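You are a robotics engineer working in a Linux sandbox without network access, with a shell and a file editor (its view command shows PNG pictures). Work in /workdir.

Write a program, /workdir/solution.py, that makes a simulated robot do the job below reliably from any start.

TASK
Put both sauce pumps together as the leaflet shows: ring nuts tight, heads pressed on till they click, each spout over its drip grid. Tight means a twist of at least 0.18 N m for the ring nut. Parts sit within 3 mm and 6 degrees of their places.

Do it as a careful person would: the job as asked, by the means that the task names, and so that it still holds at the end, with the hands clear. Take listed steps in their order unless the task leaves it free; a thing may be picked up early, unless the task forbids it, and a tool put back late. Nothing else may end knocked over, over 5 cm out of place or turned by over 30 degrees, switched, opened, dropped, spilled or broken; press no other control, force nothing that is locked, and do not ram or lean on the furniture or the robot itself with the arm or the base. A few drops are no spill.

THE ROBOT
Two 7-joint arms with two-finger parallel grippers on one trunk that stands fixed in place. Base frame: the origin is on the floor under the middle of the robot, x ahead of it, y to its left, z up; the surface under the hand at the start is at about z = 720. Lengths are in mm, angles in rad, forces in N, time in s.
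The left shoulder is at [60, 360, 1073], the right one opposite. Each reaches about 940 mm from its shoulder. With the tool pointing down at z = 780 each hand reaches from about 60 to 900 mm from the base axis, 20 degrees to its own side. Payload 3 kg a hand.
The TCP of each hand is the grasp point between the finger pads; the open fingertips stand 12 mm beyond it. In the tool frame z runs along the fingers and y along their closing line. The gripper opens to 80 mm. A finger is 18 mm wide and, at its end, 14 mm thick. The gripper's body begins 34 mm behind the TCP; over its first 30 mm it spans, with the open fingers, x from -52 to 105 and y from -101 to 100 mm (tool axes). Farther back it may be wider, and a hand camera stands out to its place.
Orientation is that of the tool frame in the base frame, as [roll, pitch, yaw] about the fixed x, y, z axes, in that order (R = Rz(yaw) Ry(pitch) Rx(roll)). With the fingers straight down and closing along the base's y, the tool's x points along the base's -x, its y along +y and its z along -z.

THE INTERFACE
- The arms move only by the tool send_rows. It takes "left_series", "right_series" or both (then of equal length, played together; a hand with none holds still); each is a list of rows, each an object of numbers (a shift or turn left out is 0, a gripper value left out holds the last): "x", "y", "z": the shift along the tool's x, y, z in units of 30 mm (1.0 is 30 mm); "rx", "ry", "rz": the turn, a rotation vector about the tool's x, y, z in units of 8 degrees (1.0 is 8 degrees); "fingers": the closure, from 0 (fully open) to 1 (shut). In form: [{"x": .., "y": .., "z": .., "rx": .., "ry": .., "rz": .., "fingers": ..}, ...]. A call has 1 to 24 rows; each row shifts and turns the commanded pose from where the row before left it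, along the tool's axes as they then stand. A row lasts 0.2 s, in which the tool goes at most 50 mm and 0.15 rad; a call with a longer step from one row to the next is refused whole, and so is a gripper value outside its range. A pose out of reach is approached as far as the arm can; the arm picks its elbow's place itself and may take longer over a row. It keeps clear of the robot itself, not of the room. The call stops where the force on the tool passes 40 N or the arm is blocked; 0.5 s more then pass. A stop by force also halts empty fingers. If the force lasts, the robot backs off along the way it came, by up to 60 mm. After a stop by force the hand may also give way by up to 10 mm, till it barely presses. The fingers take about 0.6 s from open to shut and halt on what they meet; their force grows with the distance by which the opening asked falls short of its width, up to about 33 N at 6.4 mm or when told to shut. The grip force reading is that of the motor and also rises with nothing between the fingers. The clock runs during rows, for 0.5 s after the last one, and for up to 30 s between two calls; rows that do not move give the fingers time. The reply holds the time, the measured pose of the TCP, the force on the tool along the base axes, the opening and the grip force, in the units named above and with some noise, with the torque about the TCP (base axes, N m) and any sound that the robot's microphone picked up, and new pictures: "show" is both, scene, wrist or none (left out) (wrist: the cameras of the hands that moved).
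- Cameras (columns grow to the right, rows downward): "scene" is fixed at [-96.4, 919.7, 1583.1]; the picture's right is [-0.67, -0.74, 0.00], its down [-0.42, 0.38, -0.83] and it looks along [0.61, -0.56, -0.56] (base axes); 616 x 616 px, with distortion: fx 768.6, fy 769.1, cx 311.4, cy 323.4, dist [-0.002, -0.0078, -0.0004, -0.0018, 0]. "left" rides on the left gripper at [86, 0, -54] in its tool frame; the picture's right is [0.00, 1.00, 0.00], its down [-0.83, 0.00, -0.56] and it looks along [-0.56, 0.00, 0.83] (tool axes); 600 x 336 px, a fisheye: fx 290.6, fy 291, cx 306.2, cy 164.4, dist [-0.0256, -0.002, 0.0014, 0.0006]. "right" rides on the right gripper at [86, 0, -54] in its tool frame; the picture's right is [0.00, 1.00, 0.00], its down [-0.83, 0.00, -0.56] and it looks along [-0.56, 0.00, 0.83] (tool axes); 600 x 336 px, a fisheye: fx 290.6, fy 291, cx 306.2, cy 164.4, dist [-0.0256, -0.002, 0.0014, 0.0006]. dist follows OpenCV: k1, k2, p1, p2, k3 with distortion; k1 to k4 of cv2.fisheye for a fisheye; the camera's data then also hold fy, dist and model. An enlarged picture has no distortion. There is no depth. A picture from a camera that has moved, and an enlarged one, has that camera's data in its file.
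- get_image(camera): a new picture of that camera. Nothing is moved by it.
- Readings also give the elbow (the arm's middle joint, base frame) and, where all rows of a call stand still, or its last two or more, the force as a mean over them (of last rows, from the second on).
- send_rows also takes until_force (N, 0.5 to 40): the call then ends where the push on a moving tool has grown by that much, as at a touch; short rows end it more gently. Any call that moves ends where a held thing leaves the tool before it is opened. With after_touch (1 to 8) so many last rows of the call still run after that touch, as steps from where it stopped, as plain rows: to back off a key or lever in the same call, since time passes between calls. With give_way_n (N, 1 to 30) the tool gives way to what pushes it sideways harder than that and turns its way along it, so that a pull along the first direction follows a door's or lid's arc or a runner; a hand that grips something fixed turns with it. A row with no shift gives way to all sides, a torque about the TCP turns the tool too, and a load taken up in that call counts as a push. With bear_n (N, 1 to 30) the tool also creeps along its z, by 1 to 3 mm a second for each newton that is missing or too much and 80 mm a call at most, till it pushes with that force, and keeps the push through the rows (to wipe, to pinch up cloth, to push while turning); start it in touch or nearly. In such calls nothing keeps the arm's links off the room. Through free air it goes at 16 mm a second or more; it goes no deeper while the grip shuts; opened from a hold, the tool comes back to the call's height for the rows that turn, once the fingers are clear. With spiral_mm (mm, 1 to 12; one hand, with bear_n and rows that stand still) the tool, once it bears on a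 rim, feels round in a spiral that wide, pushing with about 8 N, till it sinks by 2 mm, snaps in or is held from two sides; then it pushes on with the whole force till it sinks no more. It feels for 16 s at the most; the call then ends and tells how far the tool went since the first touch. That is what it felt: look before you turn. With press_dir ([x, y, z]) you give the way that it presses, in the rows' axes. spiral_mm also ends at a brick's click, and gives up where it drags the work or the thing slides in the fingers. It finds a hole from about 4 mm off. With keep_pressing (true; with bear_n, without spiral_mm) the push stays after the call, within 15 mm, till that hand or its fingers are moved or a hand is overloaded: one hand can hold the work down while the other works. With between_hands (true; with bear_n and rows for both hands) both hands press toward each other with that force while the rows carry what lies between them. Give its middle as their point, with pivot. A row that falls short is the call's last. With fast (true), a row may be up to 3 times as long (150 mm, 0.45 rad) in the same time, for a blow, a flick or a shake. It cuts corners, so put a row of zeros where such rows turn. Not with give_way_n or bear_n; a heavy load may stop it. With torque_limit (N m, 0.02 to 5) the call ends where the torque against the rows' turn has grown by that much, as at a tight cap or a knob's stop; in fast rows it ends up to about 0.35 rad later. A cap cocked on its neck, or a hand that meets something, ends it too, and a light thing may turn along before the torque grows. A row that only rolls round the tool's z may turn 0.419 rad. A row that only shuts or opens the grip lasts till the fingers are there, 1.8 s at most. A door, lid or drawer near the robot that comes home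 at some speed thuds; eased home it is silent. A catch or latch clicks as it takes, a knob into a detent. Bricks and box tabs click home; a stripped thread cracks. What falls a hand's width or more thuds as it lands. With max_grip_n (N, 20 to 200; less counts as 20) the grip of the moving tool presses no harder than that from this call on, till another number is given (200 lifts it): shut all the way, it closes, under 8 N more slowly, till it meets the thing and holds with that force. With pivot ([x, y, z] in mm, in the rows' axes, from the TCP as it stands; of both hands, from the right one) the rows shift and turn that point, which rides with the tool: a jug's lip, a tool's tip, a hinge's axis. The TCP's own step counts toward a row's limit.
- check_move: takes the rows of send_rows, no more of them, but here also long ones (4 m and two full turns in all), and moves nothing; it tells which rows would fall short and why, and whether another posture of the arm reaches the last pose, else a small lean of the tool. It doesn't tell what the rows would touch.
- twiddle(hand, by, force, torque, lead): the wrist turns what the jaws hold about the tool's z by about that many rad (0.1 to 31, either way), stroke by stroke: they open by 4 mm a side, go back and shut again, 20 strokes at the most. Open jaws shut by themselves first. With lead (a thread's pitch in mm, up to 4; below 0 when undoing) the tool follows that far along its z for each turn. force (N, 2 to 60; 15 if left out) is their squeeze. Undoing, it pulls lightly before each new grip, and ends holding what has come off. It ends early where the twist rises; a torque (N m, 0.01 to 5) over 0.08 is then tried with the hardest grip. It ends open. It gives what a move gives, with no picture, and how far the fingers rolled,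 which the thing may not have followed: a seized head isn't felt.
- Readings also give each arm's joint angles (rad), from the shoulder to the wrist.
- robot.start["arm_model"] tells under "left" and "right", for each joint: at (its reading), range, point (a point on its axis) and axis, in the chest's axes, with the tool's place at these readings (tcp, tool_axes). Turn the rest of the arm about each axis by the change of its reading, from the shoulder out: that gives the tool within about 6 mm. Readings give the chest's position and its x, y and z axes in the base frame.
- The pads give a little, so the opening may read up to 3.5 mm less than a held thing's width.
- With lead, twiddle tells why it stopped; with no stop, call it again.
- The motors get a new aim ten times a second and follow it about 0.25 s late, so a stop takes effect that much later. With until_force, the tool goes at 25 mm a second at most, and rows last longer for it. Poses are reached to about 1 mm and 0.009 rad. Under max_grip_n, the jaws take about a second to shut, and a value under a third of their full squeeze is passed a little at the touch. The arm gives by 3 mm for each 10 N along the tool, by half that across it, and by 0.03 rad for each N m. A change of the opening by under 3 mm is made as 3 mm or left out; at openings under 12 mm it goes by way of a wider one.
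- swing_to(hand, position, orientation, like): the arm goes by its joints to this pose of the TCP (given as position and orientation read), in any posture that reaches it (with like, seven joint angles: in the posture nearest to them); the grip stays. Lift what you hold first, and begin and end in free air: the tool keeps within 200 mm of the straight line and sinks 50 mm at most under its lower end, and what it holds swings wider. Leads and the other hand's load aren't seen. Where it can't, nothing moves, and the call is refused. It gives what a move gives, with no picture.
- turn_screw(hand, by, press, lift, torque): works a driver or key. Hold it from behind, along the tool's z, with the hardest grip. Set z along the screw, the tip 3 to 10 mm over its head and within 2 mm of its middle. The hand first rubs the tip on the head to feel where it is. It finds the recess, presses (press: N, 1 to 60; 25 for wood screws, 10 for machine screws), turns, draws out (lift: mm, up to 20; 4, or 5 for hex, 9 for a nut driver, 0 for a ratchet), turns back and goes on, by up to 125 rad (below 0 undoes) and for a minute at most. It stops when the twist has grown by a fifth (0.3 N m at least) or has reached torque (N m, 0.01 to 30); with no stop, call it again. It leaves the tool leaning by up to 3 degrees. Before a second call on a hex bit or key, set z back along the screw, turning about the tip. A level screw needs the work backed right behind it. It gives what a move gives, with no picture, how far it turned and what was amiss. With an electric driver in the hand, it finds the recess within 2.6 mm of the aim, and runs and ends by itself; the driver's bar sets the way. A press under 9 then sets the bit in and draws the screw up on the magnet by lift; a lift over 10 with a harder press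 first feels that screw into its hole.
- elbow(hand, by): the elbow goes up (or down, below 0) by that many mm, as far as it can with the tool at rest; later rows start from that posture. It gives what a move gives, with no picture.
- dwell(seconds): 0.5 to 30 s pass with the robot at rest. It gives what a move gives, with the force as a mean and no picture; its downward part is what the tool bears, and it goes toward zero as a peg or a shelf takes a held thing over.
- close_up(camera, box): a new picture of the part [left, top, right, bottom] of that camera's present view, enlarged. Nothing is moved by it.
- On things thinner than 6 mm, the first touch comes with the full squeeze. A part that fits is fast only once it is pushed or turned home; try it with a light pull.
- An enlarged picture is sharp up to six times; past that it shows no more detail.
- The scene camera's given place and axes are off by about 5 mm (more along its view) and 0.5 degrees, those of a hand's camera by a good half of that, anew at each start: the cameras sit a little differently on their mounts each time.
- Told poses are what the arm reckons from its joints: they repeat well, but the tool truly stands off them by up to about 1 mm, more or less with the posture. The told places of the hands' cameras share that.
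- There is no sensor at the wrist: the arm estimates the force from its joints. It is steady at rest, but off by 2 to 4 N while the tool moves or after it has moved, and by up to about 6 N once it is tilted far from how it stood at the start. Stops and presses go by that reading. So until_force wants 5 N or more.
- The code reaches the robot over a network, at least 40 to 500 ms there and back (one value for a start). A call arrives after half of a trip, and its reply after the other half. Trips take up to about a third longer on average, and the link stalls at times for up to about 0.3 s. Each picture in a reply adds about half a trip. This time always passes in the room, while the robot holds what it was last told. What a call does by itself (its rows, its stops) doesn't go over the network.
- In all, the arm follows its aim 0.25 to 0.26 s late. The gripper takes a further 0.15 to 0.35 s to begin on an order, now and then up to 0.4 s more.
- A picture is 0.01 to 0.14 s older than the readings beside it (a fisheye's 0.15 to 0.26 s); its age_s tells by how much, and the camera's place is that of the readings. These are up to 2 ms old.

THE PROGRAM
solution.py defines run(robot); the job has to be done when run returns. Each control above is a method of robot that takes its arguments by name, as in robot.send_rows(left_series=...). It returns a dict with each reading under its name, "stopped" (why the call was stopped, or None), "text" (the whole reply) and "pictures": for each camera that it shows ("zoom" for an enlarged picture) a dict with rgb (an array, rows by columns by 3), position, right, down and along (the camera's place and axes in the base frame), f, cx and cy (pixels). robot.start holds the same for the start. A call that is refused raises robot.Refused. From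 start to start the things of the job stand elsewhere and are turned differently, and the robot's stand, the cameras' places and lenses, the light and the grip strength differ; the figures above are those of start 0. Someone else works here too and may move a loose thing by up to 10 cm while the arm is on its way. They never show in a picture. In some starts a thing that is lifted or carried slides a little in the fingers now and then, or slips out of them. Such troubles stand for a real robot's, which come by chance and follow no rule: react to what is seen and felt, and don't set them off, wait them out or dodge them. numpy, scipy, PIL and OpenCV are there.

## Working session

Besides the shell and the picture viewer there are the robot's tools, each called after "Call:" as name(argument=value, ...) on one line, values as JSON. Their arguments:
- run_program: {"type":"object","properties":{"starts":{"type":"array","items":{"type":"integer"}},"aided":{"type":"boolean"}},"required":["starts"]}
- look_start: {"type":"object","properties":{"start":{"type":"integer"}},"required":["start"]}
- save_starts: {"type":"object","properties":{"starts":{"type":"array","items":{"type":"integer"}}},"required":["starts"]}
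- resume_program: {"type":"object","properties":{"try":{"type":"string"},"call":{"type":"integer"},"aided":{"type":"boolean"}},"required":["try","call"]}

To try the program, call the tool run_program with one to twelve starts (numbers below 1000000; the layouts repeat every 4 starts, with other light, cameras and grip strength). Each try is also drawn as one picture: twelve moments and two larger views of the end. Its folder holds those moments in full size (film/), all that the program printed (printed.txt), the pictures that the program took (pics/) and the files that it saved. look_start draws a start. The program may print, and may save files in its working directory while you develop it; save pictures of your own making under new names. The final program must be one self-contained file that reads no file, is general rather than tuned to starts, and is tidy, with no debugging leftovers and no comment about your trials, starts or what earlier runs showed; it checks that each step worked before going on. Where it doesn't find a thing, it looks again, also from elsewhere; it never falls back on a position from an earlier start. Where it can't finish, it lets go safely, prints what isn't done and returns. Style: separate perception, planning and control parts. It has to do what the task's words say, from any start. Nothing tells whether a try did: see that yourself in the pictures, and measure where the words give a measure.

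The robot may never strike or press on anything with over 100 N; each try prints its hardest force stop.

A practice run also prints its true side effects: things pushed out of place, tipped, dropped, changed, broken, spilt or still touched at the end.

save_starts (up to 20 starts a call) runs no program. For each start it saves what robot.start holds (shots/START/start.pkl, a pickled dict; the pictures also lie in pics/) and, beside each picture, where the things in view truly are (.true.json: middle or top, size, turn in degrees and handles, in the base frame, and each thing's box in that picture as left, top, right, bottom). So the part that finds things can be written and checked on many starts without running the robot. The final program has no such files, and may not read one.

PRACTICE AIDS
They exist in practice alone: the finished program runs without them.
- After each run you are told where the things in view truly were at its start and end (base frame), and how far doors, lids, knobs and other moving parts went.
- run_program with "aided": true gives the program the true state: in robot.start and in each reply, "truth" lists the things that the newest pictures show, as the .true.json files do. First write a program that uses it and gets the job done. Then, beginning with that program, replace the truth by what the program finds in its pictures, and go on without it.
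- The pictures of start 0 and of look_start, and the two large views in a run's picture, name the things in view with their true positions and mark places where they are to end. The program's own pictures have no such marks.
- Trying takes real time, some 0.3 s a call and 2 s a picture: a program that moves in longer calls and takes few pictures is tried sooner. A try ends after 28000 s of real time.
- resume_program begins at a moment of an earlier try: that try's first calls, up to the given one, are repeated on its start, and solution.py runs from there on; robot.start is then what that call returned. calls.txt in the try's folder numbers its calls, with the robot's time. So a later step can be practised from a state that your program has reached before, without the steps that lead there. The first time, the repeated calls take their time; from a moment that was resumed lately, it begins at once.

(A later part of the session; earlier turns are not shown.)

```bash
cd /workdir && wc -l src/*.py dev/*.py && cat src/a_geometry.py src/b_models.py
```

```text
   255 src/a_geometry.py
   148 src/b_models.py
   234 src/c_vision.py
   227 src/d_scene.py
   303 src/e_planning.py
   134 src/f_control.py
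   160 src/g_bench.py
   144 src/h_job.py
    11 dev/build.py
    18 dev/col.py
   114 dev/dims.py
    32 dev/env.py
    30 dev/ex1.py
    28 dev/ex2.py
    16 dev/ex3.py
    28 dev/ex4.py
    24 dev/ex5.py
    67 dev/lib0.py
     9 dev/m.py
    17 dev/mont.py
     5 dev/mv.py
    14 dev/ortho.py
    16 dev/t1.py
     8 dev/t10.py
    17 dev/t2.py
    13 dev/t3.py
    22 dev/t4.py
    19 dev/t5.py
     6 dev/t6.py
    23 dev/t7.py
    11 dev/t8.py
    10 dev/t9.py
   130 dev/tail.py
    22 dev/vis.py
    21 dev/x1.py
     4 dev/x2.py
    24 dev/x3.py
    30 dev/x4.py
    16 dev/x5.py
    23 dev/x6.py
  2433 total
import functools
import itertools
import math
from collections import namedtuple
from dataclasses import dataclass

import cv2
import numpy as np
from scipy import ndimage
from scipy.spatial.transform import Rotation

# ======================================================================================
# GEOMETRY
# ======================================================================================

UP = np.array([0.0, 0.0, 1.0])


def unit(vector):
    return vector / (np.sqrt(np.einsum("...i,...i", vector, vector))[..., None] + 1e-12)


def rotation(vector):
    """The matrix of a rotation vector (rad)."""
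    return Rotation.from_rotvec(vector).as_matrix()


def rotation_vector(matrix):
    return Rotation.from_matrix(matrix).as_rotvec()


def about(axis, degrees):
    """The matrix of a turn about the x, y or z axis."""
    return rotation(np.eye(3)["xyz".index(axis)] * math.radians(degrees))


def wrap(degrees, period=360.0):
    return (degrees + period / 2) % period - period / 2


def swing(source, target):
    """The smallest rotation that takes one direction to another."""
    axis = np.cross(source, target)
    return rotation(unit(axis) * math.atan2(np.linalg.norm(axis), np.dot(source, target)))


class Pose:
    """A rigid placement: position p and rotation matrix R."""

    def __init__(self, p=(0, 0, 0), R=None):
        self.p = np.array(p, float)
        self.R = np.eye(3) if R is None else np.array(R, float)

    def __matmul__(self, other):
        return Pose(self.p + self.R @ other.p, self.R @ other.R)

    def inverse(self):
        return Pose(-self.R.T @ self.p, self.R.T)

    def apply(self, points):
        return np.asarray(points, float) @ self.R.T + self.p

    def local(self, points):
        return (np.asarray(points, float) - self.p) @ self.R

    def shifted(self, shift):
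        return Pose(self.p + shift, self.R)

    def raised(self, height):
        return self.shifted(UP * height)

    def turned(self, matrix, pivot):
        return Pose(pivot + matrix @ (self.p - pivot), matrix @ self.R)

    def towards(self, other, share):
        turn = rotation_vector(self.R.T @ other.R)
        return Pose(self.p + share * (other.p - self.p), self.R @ rotation(share * turn))

    def distance(self, other):
        return float(np.linalg.norm(self.p - other.p))

    def angle(self, other):
        return math.degrees(np.linalg.norm(rotation_vector(self.R.T @ other.R)))

    @property
    def axis(self):
        return self.R[:, 2]

    @property
    def yaw(self):
        return math.degrees(math.atan2(self.R[1, 0], self.R[0, 0]))

    @property
    def lean(self):
        return math.degrees(math.acos(np.clip(self.R[2, 2], -1, 1)))


class Box:
    """A solid block, given by its spans along x, y and z."""

    def __init__(self, x, y, z):
        self.low, self.high = np.sort(np.array([x, y, z], float), axis=1).T

    def distance(self, points):
        beyond = np.maximum(self.low - points, points - self.high)
        return np.linalg.norm(np.maximum(beyond, 0), axis=-1) + np.minimum(beyond.max(-1), 0)

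    def blocks(self, points, rays):
        """Whether the rays from the points pass through the solid."""
        rays = np.where(np.abs(rays) < 1e-9, 1e-9, rays)
        a, b = (self.low + 0.1 - points) / rays, (self.high - 0.1 - points) / rays
        return np.maximum(a, b).min(-1) > np.maximum(np.minimum(a, b).max(-1), 0) + 0.1

    def skin(self, spacing):
        ticks = [np.linspace(a, b, int((b - a) / spacing) + 2) for a, b in zip(self.low, self.high)]
        grid = np.stack(np.meshgrid(*ticks), -1).reshape(-1, 3)
        return grid[self.distance(grid) > -1e-6]


class Tube:
    """A solid or bored cylinder along z."""

    def __init__(self, radius, z, bore=0.0):
        self.radius, self.z, self.bore = radius, z, bore

    def distance(self, points):
        side = np.hypot(points[..., 0], points[..., 1]) - self.radius
        end = np.maximum(self.z[0] - points[..., 2], points[..., 2] - self.z[1])
        return np.hypot(np.maximum(side, 0), np.maximum(end, 0)) + np.minimum(np.maximum(side, end), 0)

    def blocks(self, points, rays):
        climb = np.where(np.abs(rays[:, 2]) < 1e-9, 1e-9, rays[:, 2])
        a, b = (self.z[0] + 0.1 - points[:, 2]) / climb, (self.z[1] - 0.1 - points[:, 2]) / climb
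        first, last = np.maximum(np.minimum(a, b), 0), np.maximum(a, b)
        offset, flat = points[:, :2], rays[:, :2]
        speed = (flat ** 2).sum(1) + 1e-12
        nearest = -(offset * flat).sum(1) / speed
        miss = (offset ** 2).sum(1) - nearest ** 2 * speed

        def within(radius):
            half = np.sqrt(np.maximum(radius ** 2 - miss, 0) / speed)
            return np.maximum(np.minimum(last, nearest + half) - np.maximum(first, nearest - half), 0)

        return within(self.radius - 0.1) - within(self.bore + 0.1 if self.bore else 0) > 0.1

    def skin(self, spacing):
        heights = np.linspace(*self.z, int((self.z[1] - self.z[0]) / spacing) + 2)
        hoops = [(self.radius, z) for z in heights]
        hoops += [(r, z) for z in self.z for r in np.arange(self.bore, self.radius - 1, spacing)]
        points = []
        for radius, z in hoops:
            count = int(2 * math.pi * radius / spacing) + (6 if radius else 1)
            angles = np.arange(count) * 2 * math.pi / count
            points.append(np.c_[radius * np.cos(angles), radius * np.sin(angles), np.full(count, z)])
        return np.vstack(points)


def along_line(start, end, spacing, weight):
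    """Rows of a point, a tangent and a weight."""
    length = math.dist(start, end)
    count = max(int(length / spacing), 1)
    rows = np.empty((count, 7))
    rows[:, :3] = start + (np.arange(count)[:, None] + 0.5) / count * (end - start)
    rows[:, 3:6], rows[:, 6] = (end - start) / length, weight
    return rows


def along_ring(centre, radius, u, v, spacing, weight):
    count = max(int(2 * math.pi * radius / spacing), 12)
    angles = np.arange(count)[:, None] * 2 * math.pi / count
    cos, sin = np.cos(angles), np.sin(angles)
    return np.hstack([centre + radius * (cos * u + sin * v), cos * v - sin * u, np.full((count, 1), weight)])


class Shape:
    """A rigid body: the solids that it fills and the edges that a camera sees of it."""

    def __init__(self, solids):
        self.solids = solids
        self.rings, self.walls, self.lines, self.spheres, self.wires = [], [], [], [], []
        self._skins, self._fixed_edges = {}, {}
        corners = self.skin(10.0)
        self.middle = (corners.min(0) + corners.max(0)) / 2
        self.extent = float(np.linalg.norm(corners - self.middle, axis=1).max())

    def ring(self, radius, z, weight=1.0):
        self.rings.append((z * UP, radius, weight))
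        return self

    def wall(self, radius, z, weight=1.0):
        self.walls.append((radius, z, weight))
        return self

    def line(self, start, end, weight=1.0):
        self.lines.append((np.array(start, float), np.array(end, float), weight))
        return self

    def loop(self, corners, weight=1.0):
        for start, end in zip(corners, corners[1:] + corners[:1]):
            self.line(start, end, weight)
        return self

    def rectangle(self, x, y, z, weight=1.0):
        return self.loop([(x[0], y[0], z), (x[1], y[0], z), (x[1], y[1], z), (x[0], y[1], z)], weight)

    def sphere(self, radius, z):
        self.spheres.append((z * UP, radius))
        return self

    def wire(self, radius, z, thickness):
        self.wires.append((z * UP, radius, thickness))
        return self

    def distance(self, points):
        return np.min([solid.distance(points) for solid in self.solids], axis=0)

    def blocks(self, points, eye):
        """Which of the points the body hides from the eye."""
        rays, offset = unit(eye - points), self.middle - eye
        if offset @ offset - ((rays @ offset) ** 2).max() > self.extent ** 2:
            return np.zeros(len(points), bool)
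        return np.any([solid.blocks(points, rays) for solid in self.solids], axis=0)

    def skin(self, spacing=5.0):
        """Points on the body's outer surface."""
        if spacing not in self._skins:
            points = np.vstack([solid.skin(spacing) for solid in self.solids])
            self._skins[spacing] = points[self.distance(points) > -0.3]
        return self._skins[spacing]

    def edges(self, eye, spacing):
        """Points, tangents and weights of the edges, with the outlines as they fall for this eye."""
        spacing = 1.25 ** round(math.log(spacing, 1.25))
        if spacing not in self._fixed_edges:
            pieces = [along_ring(centre, radius, *np.eye(3)[:2], spacing, weight) for centre, radius, weight in self.rings]
            pieces += [along_line(start, end, spacing, weight) for start, end, weight in self.lines]
            self._fixed_edges[spacing] = [np.vstack(pieces)] if pieces else []
        pieces = list(self._fixed_edges[spacing])
        for radius, z, weight in self.walls:
            spread = math.acos(min(radius / (math.hypot(*eye[:2]) + 1e-9), 1))
            for angle in math.atan2(eye[1], eye[0]) + np.array([-spread, spread]):
                foot = radius * np.array([math.cos(angle), math.sin(angle), 0])
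                pieces.append(along_line(foot + z[0] * UP, foot + z[1] * UP, spacing, weight))
        for centre, radius in self.spheres:
            sight, share = unit(eye - centre), radius / np.linalg.norm(eye - centre)
            u = unit(np.cross(sight, [0.1, 1.0, 0.2]))
            pieces.append(along_ring(centre + sight * radius * share, radius * math.sqrt(1 - share ** 2),
                                     u, np.cross(sight, u), spacing, 1.0))
        for centre, radius, thickness in self.wires:
            core = along_ring(centre, radius, *np.eye(3)[:2], spacing, 1.0)
            across = np.zeros_like(core)
            across[:, :3] = unit(np.cross(core[:, 3:6], eye - core[:, :3])) * thickness / 2
            pieces += [core + across, core - across]
        edges = np.vstack(pieces)
        return edges[:, :3], edges[:, 3:6], edges[:, 6]


# ======================================================================================
# MODELS: the station, the parts and the hand. Each part's frame is under its middle.
# ======================================================================================

WELL_X, WELL_Y, STATION_TOP = 29.0, 58.0, 92.0
SEAT_X, APRON_TOP = -58.0, 8.0
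LABEL_X, LABEL_Z = -29.2, 60.3


def station_shape():
    front, back, apron, half, wall = -29, 87, -87, 116, 9
    walls = [((front, front + wall), (-half, half)), ((back - wall, back), (-half, half)),
             ((front, back), (-wall, wall)), ((front, back), (half - wall, half)), ((front, back), (wall - half, -half))]
    shape = Shape([Box(x, y, (0, STATION_TOP)) for x, y in walls] + [Box((apron, back), (-half, half), (0, APRON_TOP))])
    shape.rectangle((front, back), (-half, half), STATION_TOP)
    shape.line((apron, -half, APRON_TOP), (apron, half, APRON_TOP), 0.5)
    for side in (-1, 1):
        shape.solids.append(Box((SEAT_X - 24, SEAT_X + 24), side * WELL_Y + np.array([-29, 29]), (APRON_TOP, 14)))
        shape.rectangle((front + wall, back - wall), (side * wall, side * (half - wall)), STATION_TOP)
        shape.line((apron, side * half, APRON_TOP), (front, side * half, APRON_TOP), 0.5)
        shape.line((front, side * half, APRON_TOP), (front, side * half, STATION_TOP))
        shape.loop([(LABEL_X, side * WELL_Y + y, LABEL_Z + z) for y, z in ((-45, -20), (45, -20), (45, 20), (-45, 20))])
    return shape


def grid_shape():
    shape = Shape([Box((-20, 20), (-25, 25), (0, 15))]).rectangle((-20, 20), (-25, 25), 0.3)
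    for x, y in itertools.product((-20, 20), (-25, 25)):
        shape.line((x, y, 0), (x, y, 15), 0.5).line((0, y, 15), (x, y, 15), 1.5)
    for y, side in itertools.product(np.linspace(-23.05, 23.05, 8), (-1, 1)):
        shape.line((20 * side, y - 1.95, 15), (20 * side, y + 1.95, 15))
        shape.line((-20, y + 1.95 * side, 15), (20, y + 1.95 * side, 15), 0.3)
    return shape


def lid_shape():
    shape = Shape([Box((-55, 55), (-55, 55), (7, 10)), Box((-48, 48), (-48, 48), (0, 7)),
                   Tube(20.6, (10, 29.5), 16.5), Tube(20.6, (29.5, 31), 18)])
    shape.rectangle((-55, 55), (-55, 55), 10).rectangle((-55, 55), (-55, 55), 7, 0.5)
    return shape.ring(20.6, 31, 0.5).ring(18, 31, 0.5).ring(16.5, 29.5).ring(20.6, 10, 0.5).wall(20.6, (10, 19), 0.5)


def barrel_shape():
    shape = Shape([Tube(14.7, (0, 1.3)), Tube(16, (1.3, 80), 12.85), Tube(19.5, (80, 90.5), 12.85),
                   Tube(18.5, (90.5, 92), 14.35)])
    shape.ring(16, 1.3).wall(16, (1.3, 80)).ring(19.5, 80).wall(19.5, (80, 91))
    return shape.ring(19.5, 91).ring(18.5, 92, 0.5).ring(14.35, 92, 0.5).ring(12.85, 90.5)


def ball_shape():
    return Shape([Tube(5.6, (2.4, 13.6))]).sphere(7.9, 8)


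def spring_shape():
    shape = Shape([Tube(11.7, (0, 47), 10.2), Tube(10.1, (47, 50), 10)]).wall(11.75, (3, 46))
    for z in range(8, 44, 5):
        shape.ring(11.75, z, 0.15)
    return shape.wire(11, 48.7, 1.9).ring(11.8, 0.7)


def plunger_shape():
    shape = Shape([Tube(12.5, (0, 11.5)), Tube(6, (11.5, 76.5)), Tube(4.5, (76.5, 78))])
    shape.ring(12.5, 0.4).ring(12.5, 11.5).wall(12.5, (0.4, 11.5)).ring(6, 11.5, 0.5).wall(6, (11.5, 76.5))
    return shape.ring(6, 76.5).ring(4.5, 78, 0.5)


def nut_shape():
    shape = Shape([Tube(26, (0, 24.5), 6.45), Tube(24.5, (24.5, 26), 7.55)]).ring(26, 0).wall(26, (0, 24.5))
    return shape.ring(26, 24.5).ring(24.5, 26, 0.5).ring(7.55, 26).ring(6.45, 24.9)


def collar_shape():
    shape = Shape([Tube(11, (0, 10.8), 6.35), Tube(10.8, (10.8, 12), 7.55)]).ring(11, 0.3).wall(11, (0.3, 11.7))
    return shape.ring(11, 11.8).ring(7.55, 12, 0.5).ring(6.35, 10.8)


def head_shape():
    shape = Shape([Tube(19, (0, 24.5)), Tube(17.5, (24.5, 26)), Box((0, 92), (-6, 6), (10, 20))])
    shape.ring(19, 0).wall(19, (0, 24.5)).ring(19, 24.5, 0.5).ring(17.5, 26, 0.5)
    return shape.rectangle((0, 92), (-6, 6), 19.5).rectangle((0, 92), (-6, 6), 10.5)


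def cross_of(x, y, z):
    return (x, 0, z), (-x, 0, z), (0, y, z), (0, -y, z)


@dataclass(eq=False)
class Kind:
    name: str
    shape: Shape
    tint: str           # its colour
    core: tuple         # points of it that show that colour from all sides
    period: int = 0     # the turn (degrees) after which it looks the same; 0 if it is round
    stand: float = 0    # how high above the mat it waits
    sure: float = 0.48  # the match of its edges above which it counts as seen
    floor: float = 0    # how far down on it the fingertips reach
    ledge: float = 9    # how far from a fingertip's middle that depth is measured
    widths: tuple = ()  # what the fingers span along its y and, if it has flat sides, along its x


SAUCE_TINTS = ("red", "yellow")
STATION = Kind("station", station_shape(), "sauce", period=360,
               core=tuple((LABEL_X, y, LABEL_Z + z) for y in (-92, 92, -24, 24) for z in (13, -13)))
GRID = Kind("drip grid", grid_shape(), "dark", cross_of(13, 17, 8), period=180, floor=4.5, widths=(50, 40))
LID = Kind("lid", lid_shape(), "dark", tuple(itertools.product((-44, 44, 0), (-44, 44), [9])), period=90,
           floor=12, widths=(41.2,))
BARREL = Kind("barrel", barrel_shape(), "not mat", (*cross_of(14, 14, 84), *cross_of(11, 11, 12)), floor=81.5, widths=(39,))
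BALL = Kind("ball", ball_shape(), "blue", ((0, 0, 8),), stand=7, floor=4.5, ledge=2, widths=(16,))
SPRING = Kind("spring", spring_shape(), "busy", ((0, 0, 25), (0, 0, 10), (0, 0, 40)), sure=0.35, floor=32, widths=(24,))
NUT = Kind("ring nut", nut_shape(), "dark", cross_of(18, 18, 13), sure=0.55, floor=12, widths=(52,))
COLLAR = Kind("portion collar", collar_shape(), "light", cross_of(9, 9, 11), sure=0.55, floor=2.5, widths=(22,))
PLUNGERS = {tint: Kind(tint + " plunger", plunger_shape(), tint, ((0, 0, 6), (0, 0, 40), (0, 0, 70)), floor=54, widths=(12,))
            for tint in SAUCE_TINTS}
HEADS = {tint: Kind(tint + " head", head_shape(), tint, ((80, 0, 15), (45, 0, 15), *cross_of(13, 13, 13)), period=360,
                    floor=5, widths=(38,)) for tint in SAUCE_TINTS}
INVENTORY = [(LID, 2), (BARREL, 2), (NUT, 2), (GRID, 2)] + [(kind, 1) for kind in (*HEADS.values(), *PLUNGERS.values())]
INVENTORY += [(BALL, 2), (COLLAR, 2), (SPRING, 2)]
TALLEST_PART = 92.0

FINGERTIP, FINGER_HALF_WIDTH, FULL_OPENING = 12.0, 9.0, 80.0
LENS = np.array([86.0, 0.0, -54.0])


@functools.lru_cache(maxsize=None)
def finger_shape(opening):
    """Both fingers in the tool's frame."""
    inner, across = opening / 2, (-FINGER_HALF_WIDTH, FINGER_HALF_WIDTH)
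    return Shape([box for side in (-1, 1) for box in (
        Box(across, (side * inner, side * (inner + 15)), (-9, FINGERTIP)),
        Box((-10.5, 10.5), (side * (inner + 3), side * (inner + 27)), (-34, -9)))])


def pad_shape(opening):
    """The edges of the finger pads that their own camera sees best."""
    shape = Shape([Box((-1, 1), (-1, 1), (20, 22))])
    for side in (-1, 1):
        inner, outer, back, rim = side * (opening / 2 + np.array([2.5, 7.0, 5.9, 9.2]))
        shape.line((9, rim, -6), (9, rim, 6)).line((8, back, -9), (-6, back, -9))
        shape.line((9, inner, 8), (9, outer, 8)).line((-9, inner, -6.6), (-9, outer, -6.6))
    return shape


PALM = Shape([Box((-18, 18), (-102, 102), (-50, -34)), Box((-25, 25), (-102, 102), (-75, -50)),
              Box((-32, 32), (-102, 102), (-105, -75)),
              Box((-52, -30), (-16, 16), (-85, -45)), Box((28, 80), (-12, 12), (-100, -70)),
              Box((74, 112), (-14, 14), (-84, -58)), Box((82, 101), (-14, 14), (-58, -47)), Tube(48, (-200, -105))])
```

```bash
cd /workdir && cat src/c_vision.py
```

```text
# ======================================================================================
# PERCEPTION 1: pictures, and fitting shapes to their edges
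# ======================================================================================


class Body:
    """Something with a shape and a pose."""

    def __init__(self, shape, pose):
        self.shape, self.pose = shape, pose

    @property
    def middle(self):
        return self.pose.apply(self.shape.middle)


def sample(image, pixels):
    """The image's values at an array of (column, row) places, interpolated."""
    flat = pixels.reshape(-1, 2).astype(np.float32)
    padded = np.zeros((-(-max(len(flat), 1) // 1024) * 1024, 2), np.float32)
    padded[:len(flat)] = flat
    values = cv2.remap(image, padded.reshape(-1, 1024, 2), None, cv2.INTER_LINEAR, borderMode=cv2.BORDER_REPLICATE)
    return values.reshape(len(padded), -1)[:len(flat)].reshape(pixels.shape[:-1] + image.shape[2:])


def camera_pose(picture):
    axes = np.array([picture["right"], picture["down"], picture["along"]], float).T
    return Pose(picture["position"], Rotation.from_matrix(axes).as_matrix())


class View:
    """A hand camera's enlarged picture and how points of the room fall in it.

    tool and opening are the hand's at that time; mount is the camera's offset from its told pose,
    in the tool's frame, shared by all views of that camera."""

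    def __init__(self, picture, tool, opening, mount):
        self.rgb = np.asarray(picture["rgb"])
        self.lens = tool.inverse() @ camera_pose(picture)
        self.tool, self.mount, self.fingers = tool, mount, [Body(finger_shape(round(opening)), tool)]
        self.focal, self.centre = picture["f"], np.array([picture["cx"], picture["cy"]], float)
        self.size = np.array(self.rgb.shape[1::-1])
        self.tone = cv2.GaussianBlur(np.sqrt(self.rgb.astype(np.float32) / 255 + 0.01), (0, 0), 0.9)
        dx, dy = (cv2.Sobel(self.tone, cv2.CV_32F, *order, scale=0.125) for order in ((1, 0), (0, 1)))
        self.slant = cv2.GaussianBlur(np.dstack([(dx * dx - dy * dy).mean(2), 2 * (dx * dy).mean(2)]), (0, 0), 0.8)
        self.faint = max(3 * math.sqrt(np.percentile(np.linalg.norm(self.slant, axis=2), 35)), 0.003)
        self._fields, self._tints = {}, None

    @property
    def camera(self):
        return self.tool @ self.mount @ self.lens

    def project(self, points):
        local = self.camera.local(points)
        return self.centre + self.focal * local[..., :2] / np.maximum(local[..., 2:], 1.0)

    def inside(self, pixels, margin=3):
        columns, rows = pixels[..., 0], pixels[..., 1]
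        return (columns >= margin) & (rows >= margin) & (columns < self.size[0] - margin) & (rows < self.size[1] - margin)

    def scale(self, point):
        """Pixels to the millimetre at a point."""
        return self.focal / np.linalg.norm(point - self.camera.p)

    def sees(self, points, bodies):
        """Which of the points lie in the picture and behind none of the bodies."""
        eye = self.camera.p
        seen = self.inside(self.project(points))
        for body in list(bodies) + self.fingers:
            if seen.any():
                seen[seen] = ~body.shape.blocks(body.pose.local(points[seen]), body.pose.local(eye))
        return seen

    def edges(self, body, others, spacing):
        """The body's visible edge points, with their tangents and weights."""
        points, tangents, weights = body.shape.edges(body.pose.local(self.camera.p), spacing)
        points, tangents = body.pose.apply(points), tangents @ body.pose.R.T
        seen = self.sees(points, [body] + [other for other in others if other is not body])
        return points[seen], tangents[seen], weights[seen]

    def exposure(self, body, others):
        """The share of the body's edges on the camera's side that show in the picture."""
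        eye = body.pose.local(self.camera.p)
        points = body.shape.edges(eye, 3.0)[0]
        facing = body.pose.apply(points[~body.shape.blocks(points, eye)])
        return self.sees(facing, [other for other in others if other is not body]).mean()

    def normals(self, points, tangents):
        along = unit(self.project(points + 0.1 * tangents) - self.project(points))
        return np.stack([-along[..., 1], along[..., 0]], -1)

    def tint(self, name):
        """A map of the pixels that show the named colour."""
        if self._tints is None:
            red, green, blue = cv2.GaussianBlur(self.rgb, (0, 0), 1.0).astype(np.float32).transpose(2, 0, 1) + 8
            light = (red + green + blue) / 3
            mat = (blue > 1.25 * red) & (green > 1.12 * red) & (blue < 1.45 * green) & (light > 45)
            level = np.median(light[mat]) if mat.mean() > 0.03 else 0.6 * np.percentile(light, 90)
            grey = (blue < 1.25 * red) & (red < 1.35 * blue)
            sharp = (np.linalg.norm(self.slant, axis=2) > 0.012 ** 2).astype(np.float32)
            tints = {"mat": mat, "dark": (grey | (light < 40)) & (light < level), "not mat": ~mat,
                     "light": light > 1.25 * level, "blue": (blue > 1.45 * green) & (blue > 1.6 * red),
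                     "red": (red > 1.7 * green) & (red > 1.6 * blue) & (green < 1.35 * blue),
                     "yellow": (green > 1.5 * blue) & (green > 0.6 * red) & (red > green),
                     "busy": cv2.GaussianBlur(sharp, (0, 0), 3) > 0.45}
            tints["sauce"] = tints["red"] | tints["yellow"]
            tints["gaudy"] = ~mat & (np.maximum(red, green) > 1.35 * blue)
            self._tints = {key: mask.astype(np.uint8) for key, mask in tints.items()}
        return self._tints[name]

    def field(self, blur):
        """The direction of the edges at each pixel, as a doubled angle; faint edges give short vectors."""
        blur = max(round(blur * 2) / 2, 0.5)
        if blur not in self._fields:
            field = self.slant / (np.linalg.norm(self.slant, axis=2, keepdims=True) + self.faint ** 2)
            self._fields[blur] = cv2.GaussianBlur(field, (0, 0), blur) * math.sqrt(1 + (blur / 2.5) ** 2)
        return self._fields[blur]

    def agreement(self, points, tangents, shifts, blur):
        """For each shift of the edge points, how well each lies on an edge of its own direction."""
        normals = self.normals(points, tangents)
        doubled = np.c_[normals[:, 0] ** 2 - normals[:, 1] ** 2, 2 * normals[:, 0] * normals[:, 1]]
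        pixels = self.project(points + shifts[:, None])
        return np.einsum("sij,ij->si", sample(self.field(blur), pixels), doubled) * self.inside(pixels)

    def nearest_edges(self, pixels, normals, reach):
        """Along each normal, the offset of the likeliest edge within reach, and its strength (0 to 1)."""
        steps = np.arange(-math.ceil(reach) - 2, math.ceil(reach) + 2.1, 0.5)
        line = pixels[:, None] + steps[:, None] * normals[:, None]
        sideways = (normals[:, ::-1] * [1.5, -1.5])[:, None]
        tones = sum(sample(self.tone, line + k * sideways) for k in (-1, 0, 1)) / 3
        slope = np.sqrt(((tones[:, 2:] - tones[:, :-2]) ** 2).mean(-1))
        before, here, after, steps = slope[:, :-2], slope[:, 1:-1], slope[:, 2:], steps[2:-2]
        strength = here ** 2 / (here ** 2 + self.faint ** 2) * ((here >= before) & (here > after))
        best = np.argmax(strength * here ** 0.25 * np.exp(-(steps / reach) ** 2), axis=1)
        pick = np.arange(len(pixels)), best
        curve = np.minimum(before[pick] - 2 * here[pick] + after[pick], -1e-9)
        return steps[best] + 0.25 * np.clip((before[pick] - after[pick]) / curve, -2, 2), strength[pick]

    def misfit(self, body, others, reach):
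        """The body's edge points, how far (mm) and which way each lies from the picture's edge, and how surely."""
        points, tangents, weights = self.edges(body, others, max(4 / self.scale(body.middle), 0.6))
        if len(points) < 8:
            return np.zeros((0, 3)), np.zeros(0), np.zeros((0, 3)), np.zeros(0)
        pixels, normals = self.project(points), self.normals(points, tangents)
        slopes = np.stack([((self.project(points + 0.1 * e) - pixels) * normals).sum(1) for e in np.eye(3)], 1) / 0.1
        scale = np.linalg.norm(slopes, axis=1)
        reach_px = max(reach * np.median(scale), 1.5)
        offsets, strength = self.nearest_edges(pixels, normals, reach_px)
        trust = strength / (1 + (offsets / (0.4 * reach_px)) ** 2)
        return points, offsets / scale, slopes / scale[:, None], 0.2 * weights * trust / (0.1 ** 2 + (0.5 / scale) ** 2)


def tint_share(views, name, points, bodies=None):
    """For each point, the share of the views of it that show the named colour there (-1 if there is none)."""
    votes, count = np.zeros(len(points)), np.zeros(len(points))
    for view in views:
        pixels = view.project(points)
        seen = view.inside(pixels) if bodies is None else view.sees(points, bodies)
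        votes += sample(view.tint(name), pixels) * seen
        count += seen
    return np.where(count > 0, votes / np.maximum(count, 1), -1)


def leverage(points, directions, origin):
    """How a small shift and turn about origin move the points along the directions."""
    return np.c_[directions, np.cross(points - origin, directions)]


def nudged(pose, step, origin=None):
    return pose.turned(rotation(step[3:]), pose.p if origin is None else origin).shifted(step[:3])


def offset_from(anchor, pose):
    return np.r_[pose.p - anchor.p, rotation_vector(pose.R @ anchor.R.T)]


def stiffness(shifts, turns, axes=np.eye(3)):
    """The prior of a pose that may be off by these shifts (mm) and turns (degrees) in the given axes."""
    frame = np.kron(np.eye(2), axes)
    return frame @ np.diag(1 / np.r_[shifts, np.radians(turns)] ** 2) @ frame.T


def refine(body, views, others, prior, anchor=None, pivot=None, reaches=(1.2, 0.8, 0.5, 0.35, 0.3)):
    """Moves the body onto the edges in the views; the prior holds its point at pivot near the anchor."""
    anchor = anchor or body.pose
    handle = Pose(np.zeros(3) if pivot is None else anchor.local(pivot))
    for reach in reaches:
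        origin = (body.pose @ handle).p
        matrix, pull = prior.copy(), -prior @ offset_from(anchor @ handle, body.pose @ handle)
        for view in views:
            points, gaps, directions, precision = view.misfit(body, others, reach)
            rows = leverage(points, directions, origin)
            matrix += rows.T @ (rows * precision[:, None])
            pull += rows.T @ (gaps * precision)
        body.pose = nudged(body.pose, np.linalg.solve(matrix, pull), origin)


def lattice(*spans, step):
    """All shifts within the half spans along x, y and z."""
    ticks = [np.arange(-int(span / step), int(span / step) + 1) * step for span in spans]
    return np.stack(np.meshgrid(*ticks), -1).reshape(-1, 3)


def edge_scores(body, views, others, shifts, tolerance):
    """For each shift of the body, the mean agreement (up to 1) of its edges with the views."""
    total, weight = np.zeros(len(shifts)), 10.0
    for view in views:
        scale = view.scale(body.middle)
        points, tangents, weights = view.edges(body, others, max(5 / scale, 1.5))
        if len(points) >= 8:
            keep = slice(None, None, len(points) // (160 if len(shifts) > 1 else 1000) + 1)
            total += view.agreement(points[keep], tangents[keep], shifts, 0.5 * tolerance * scale) @ weights[keep]
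            weight += weights[keep].sum()
    return total / weight


def match(body, views, others):
    """How well the views bear out the body's pose."""
    return float(edge_scores(body, views, others, np.zeros((1, 3)), 0.3)[0])


def search(body, views, others, shifts, tolerance, turns=(np.eye(3),), pivot=None):
    """Puts the body at the best of the given shifts and turns, and returns its score."""
    pivot = body.pose.p if pivot is None else pivot
    trials = []
    for turn in turns:
        trial = Body(body.shape, body.pose.turned(turn, pivot))
        scores = edge_scores(trial, views, [other for other in others if other is not body], shifts, tolerance)
        trials.append((scores.max(), trial.pose.shifted(shifts[scores.argmax()])))
    score, body.pose = max(trials, key=lambda trial: trial[0])
    return float(score)
```

```bash
cd /workdir && cat src/d_scene.py
```

```text
# ======================================================================================
# PERCEPTION 2: finding the things on the bench and keeping track of them
# ======================================================================================

BENCH_AREA, BENCH_Z = ((540, -260), (1000, 660)), 722.0
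MAP_ORIGIN, MAP_SIZE, MAP_CELL = np.array([380.0, -440.0]), (380, 620), 2.0
CLUTTER_HEIGHT = 110.0
GOOD_MATCH = 0.4


class Part(Body):
    """A thing of some kind. Once it is fitted, it rides on the station."""

    def __init__(self, kind, pose):
        super().__init__(kind.shape, pose)
        self.kind, self.fitted = kind, False


def overlap(one, other):
    """Whether two bodies would fill the same room."""
    return any(b.shape.distance(b.pose.local(np.vstack([a.pose.apply(a.shape.skin(8.0)), a.middle]))).min() < -2.5
               for a, b in ((one, other), (other, one)))


def yaw_step(kind):
    """A turn (degrees) that moves the kind's rim by a few millimetres."""
    return 270 / (kind.shape.extent + np.linalg.norm(kind.shape.middle[:2]))


def settle_on_edges(part, views, others, reach, rise=0.5):
    """Fits a part that stands within reach of where it is thought to, and returns the match."""
    height = part.pose.p[2]
    for step in [step for step in (3.0, 1.0) if step < reach]:
        shares = np.arange(-2, 3) * step / 4 if part.kind.period else [0]
        search(part, views, others, lattice(reach, reach, 0, step=step), step,
               [about("z", share * yaw_step(part.kind)) for share in shares])
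        reach = step + 1
    anchor = Pose(np.append(part.pose.p[:2], height), part.pose.R)
    refine(part, views, others, stiffness((5, 5, rise), (0.02, 0.02, 5 if part.kind.period else 0.02)), anchor)
    return match(part, views, others)


def sightings(kind, views, others, places, tolerance=3.0):
    """Parts of this kind that the views show standing at any of the places, with their matches, best first."""
    yaws = np.arange(0, kind.period, 1.5 * yaw_step(kind)) if kind.period else [0]
    guesses = []
    for other in others:
        places = places[other.shape.distance(other.pose.local(places + 5 * UP)) > 3]
    for turn in (about("z", yaw) for yaw in yaws):
        left = places
        for point in kind.core:
            left = left[tint_share(views, kind.tint, left + turn @ point) > 0.3]
        tiles = np.unique(left // 60, axis=0, return_inverse=True)[1].ravel()
        for tile in (left[tiles == index] for index in np.unique(tiles)):
            guess = Part(kind, Pose(tile.mean(0), turn))
            guesses.append((search(guess, views, [], tile - guess.pose.p, tolerance), guess))
    tried, found = [], []
    for _, guess in sorted(guesses, key=lambda pair: -pair[0]):
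        if len(tried) < 6 and not any(guess.pose.distance(pose) < 12 for pose in tried):
            if not any(overlap(guess, other) for other in others):
                tried.append(guess.pose)
                found.append((settle_on_edges(guess, views, others, 2 * tolerance), guess))
    return sorted(found, key=lambda pair: -pair[0])


def places_within(low, high, height, step=3.0):
    return np.append((np.add(low, high)) / 2, height) + lattice(*np.subtract(high, low) / 2, 0, step=step)


def align_on_fingers(views, opening):
    """Shifts a camera's mount till the finger pads show where they are, and returns the match."""
    mount, shape = views[0].mount, pad_shape(opening)
    poses = [(view.tool, view.fingers) for view in views]
    for view in views:
        view.tool, view.fingers = Pose(), []
    pads = Body(shape, Pose())
    search(pads, views, [], lattice(12, 9, 12, step=0.75), 0.8)
    refine(pads, views, [], stiffness((9, 9, 9), (0.001,) * 3), reaches=(0.6, 0.4, 0.3))
    score = match(pads, views, [])
    for view, (tool, fingers) in zip(views, poses):
        view.tool, view.fingers = tool, fingers
    mount.p = mount.p - pads.pose.p
    return score


def calibrate(parts, views, anchors, reaches):
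    """Fits the parts' places, the mat's height and the cameras' mounts to all views at once.

    anchors are pairs of a mount and the pose that it is held near."""
    mounts = [mount for mount, _ in anchors]
    slot = {id(item): slice(6 * index, 6 * index + 6) for index, item in enumerate(mounts + views + parts)}
    size = 6 * len(slot) + 1
    for reach in reaches:
        matrix, pull = np.zeros((size, size)), np.zeros(size)
        priors = [(mount, stiffness((0.4,) * 3, (0.3,) * 3), offset_from(anchor, mount)) for mount, anchor in anchors]
        priors += [(view, stiffness((0.4,) * 3, (0.04,) * 3), offset_from(view.fingers[0].pose, view.tool)) for view in views]
        priors += [(part, stiffness((5, 5, 0.01), (0.001, 0.001, 5 if part.kind.period else 0.001)), np.zeros(6))
                   for part in parts]
        for item, prior, offset in priors:
            matrix[slot[id(item)], slot[id(item)]] += prior
            pull[slot[id(item)]] -= prior @ offset
        matrix[-1, -1] += 0.1
        for part, view in itertools.product(parts, views):
            points, gaps, directions, precision = view.misfit(part, parts, reach)
            by_hand = -leverage(points, directions, view.tool.p)
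            rows = np.c_[leverage(points, directions, part.pose.p), by_hand,
                         by_hand @ np.kron(np.eye(2), view.tool.R), directions[:, 2]]
            columns = np.r_[slot[id(part)], slot[id(view)], slot[id(view.mount)], size - 1]
            matrix[np.ix_(columns, columns)] += rows.T @ (rows * precision[:, None])
            pull[columns] += rows.T @ (gaps * precision)
        step = np.linalg.solve(matrix, pull)
        for mount in mounts:
            moved = nudged(mount, step[slot[id(mount)]])
            mount.p, mount.R = moved.p, moved.R
        for view in views:
            view.tool = nudged(view.tool, step[slot[id(view)]])
        for part in parts:
            part.pose = nudged(part.pose, step[slot[id(part)]]).raised(step[-1])


def map_cells(points):
    """The indices of the bench map's cells under the points."""
    cells = ((points[..., :2] - MAP_ORIGIN) / MAP_CELL + 0.5).astype(np.int32)
    return np.clip(cells[..., 0], 0, MAP_SIZE[0] - 1), np.clip(cells[..., 1], 0, MAP_SIZE[1] - 1)


def map_points(height):
    cells = np.indices(MAP_SIZE).reshape(2, -1).T
    return np.c_[MAP_ORIGIN + MAP_CELL * cells, np.full(len(cells), height)]


def map_ground(views, bodies, height):
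    """The ground's heights without the known things: 0 on the bare mat, less beside it, a little more where
    something flat covers it, and much on coloured clutter beside it and on the leaflet's stand behind it."""
    points = map_points(height)
    coarse = points.reshape(*MAP_SIZE, 3)[::2, ::2]

    def shares(tint):
        share = tint_share(views, tint, coarse.reshape(-1, 3), bodies).reshape(coarse.shape[:2])
        return np.kron(share, np.ones((2, 2)))

    mat, gaudy = shares("mat"), shares("gaudy")
    regions, _ = ndimage.label(ndimage.binary_opening(mat > 0.4, iterations=3))
    sizes = np.bincount(regions.ravel())[1:]
    cells = np.argwhere(np.isin(regions, 1 + np.flatnonzero(sizes > 0.1 * sizes.max())))
    outline = np.zeros(MAP_SIZE, np.uint8)
    cv2.fillConvexPoly(outline, cv2.boxPoints(cv2.minAreaRect(cells[:, ::-1].astype(np.float32))).astype(np.int32), 1)
    covered = ndimage.binary_opening((mat >= 0) & (mat < 0.3), iterations=3)
    ground = np.where(outline > 0, 0.5 * covered, -1.0)
    gaudy[:cells[:, 0].min()] = 0
    clutter = ndimage.binary_opening(gaudy > 0.5, iterations=4) & ~ndimage.binary_dilation(outline, iterations=10)
    ground[clutter] = CLUTTER_HEIGHT
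    behind = (np.arange(MAP_SIZE[0]) - cells[:, 0].max()) * MAP_CELL - 45
    return np.where(behind[:, None] > 0, np.maximum(ground, 4 * behind[:, None]), ground)


class Scene:
    """What is known of the bench: the station, the parts and the ground under them."""

    def __init__(self):
        self.station, self.parts, self.ground = None, [], None

    @property
    def height(self):
        return BENCH_Z if self.station is None else self.station.pose.p[2]

    @property
    def area(self):
        """The corners of the mat with a border round it."""
        mat = MAP_ORIGIN + MAP_CELL * np.argwhere(self.ground == 0)
        return mat.min(0) - 25, mat.max(0) + 45

    def bodies(self, *without):
        return [body for body in [self.station] + self.parts if body is not None and body not in without]

    def missing(self):
        counts = [(kind, count - sum(part.kind is kind for part in self.parts)) for kind, count in INVENTORY]
        return [(kind, count) for kind, count in counts if count > 0]

    def discover(self, views, anchors):
        """Adds whatever is still missing and shows in the views."""
        if self.station is None:
            found = sightings(STATION, views, [], places_within(*BENCH_AREA, BENCH_Z, 6.0), 5.0)
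            if not found or found[0][0] < GOOD_MATCH:
                return
            self.station = found[0][1]
            calibrate([self.station], views, anchors, (4, 3, 2, 1.5, 1))
            self.ground = map_ground(views, self.bodies(), self.height)
        for _ in range(2):
            for kind, count in self.missing():
                for score, part in sightings(kind, views, self.bodies(), places_within(*self.area, self.height + kind.stand)):
                    if count and score > kind.sure and not any(overlap(part, other) for other in self.bodies()):
                        self.parts.append(part)
                        count -= 1
        calibrate(self.bodies(), views, anchors, (1.5, 1, 0.8))
        self.ground = map_ground(views, self.bodies(), self.height)

    def label_tint(self, views, side):
        """The colour of the label on that side of the station."""
        points = self.station.pose.apply([(LABEL_X, side * WELL_Y + y, LABEL_Z + z) for y in (-30, 0, 30) for z in (-14, 14)])
        return max(SAUCE_TINTS, key=lambda tint: tint_share(views, tint, points).mean())

    def move_station(self, pose):
        """Puts the station at a new pose, with all that is fitted to it."""
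        motion = pose @ self.station.pose.inverse()
        for body in [self.station] + [part for part in self.parts if part.fitted]:
            body.pose = motion @ body.pose


def find_in_hand(part, view, others, reach):
    """Fits a held part, which may have slid and swung between the pads by up to reach, and returns the match."""
    tool, anchor = view.tool, part.pose
    axes = np.c_[np.cross(tool.R[:, 1], anchor.axis), tool.R[:, 1], anchor.axis]
    spin = 2 if part.kind.period else 0.01
    refine(part, [view], others, stiffness((1.5, 0.7, 1.0), (0.3, 0.7, spin), axes), anchor, tool.p)
    steady, score = part.pose, match(part, [view], others)
    for step in (3.0, 1.0):
        swings = np.arange(-int(reach / step), int(reach / step) + 1) * step / max(part.shape.extent * 1.5, 30)
        search(part, [view], others, lattice(reach, 1, reach, step=step) @ tool.R.T, step,
               [rotation(tool.R[:, 1] * angle) for angle in swings], tool.p)
        reach = step + 0.1
    refine(part, [view], others, stiffness((8, 0.7, 8), (0.5, 10, 2 * spin), axes), anchor, tool.p, (0.8, 0.6, 0.4, 0.3, 0.3))
    if match(part, [view], others) < max(score + 0.06, GOOD_MATCH):
        part.pose = steady
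    return match(part, [view], others)
```

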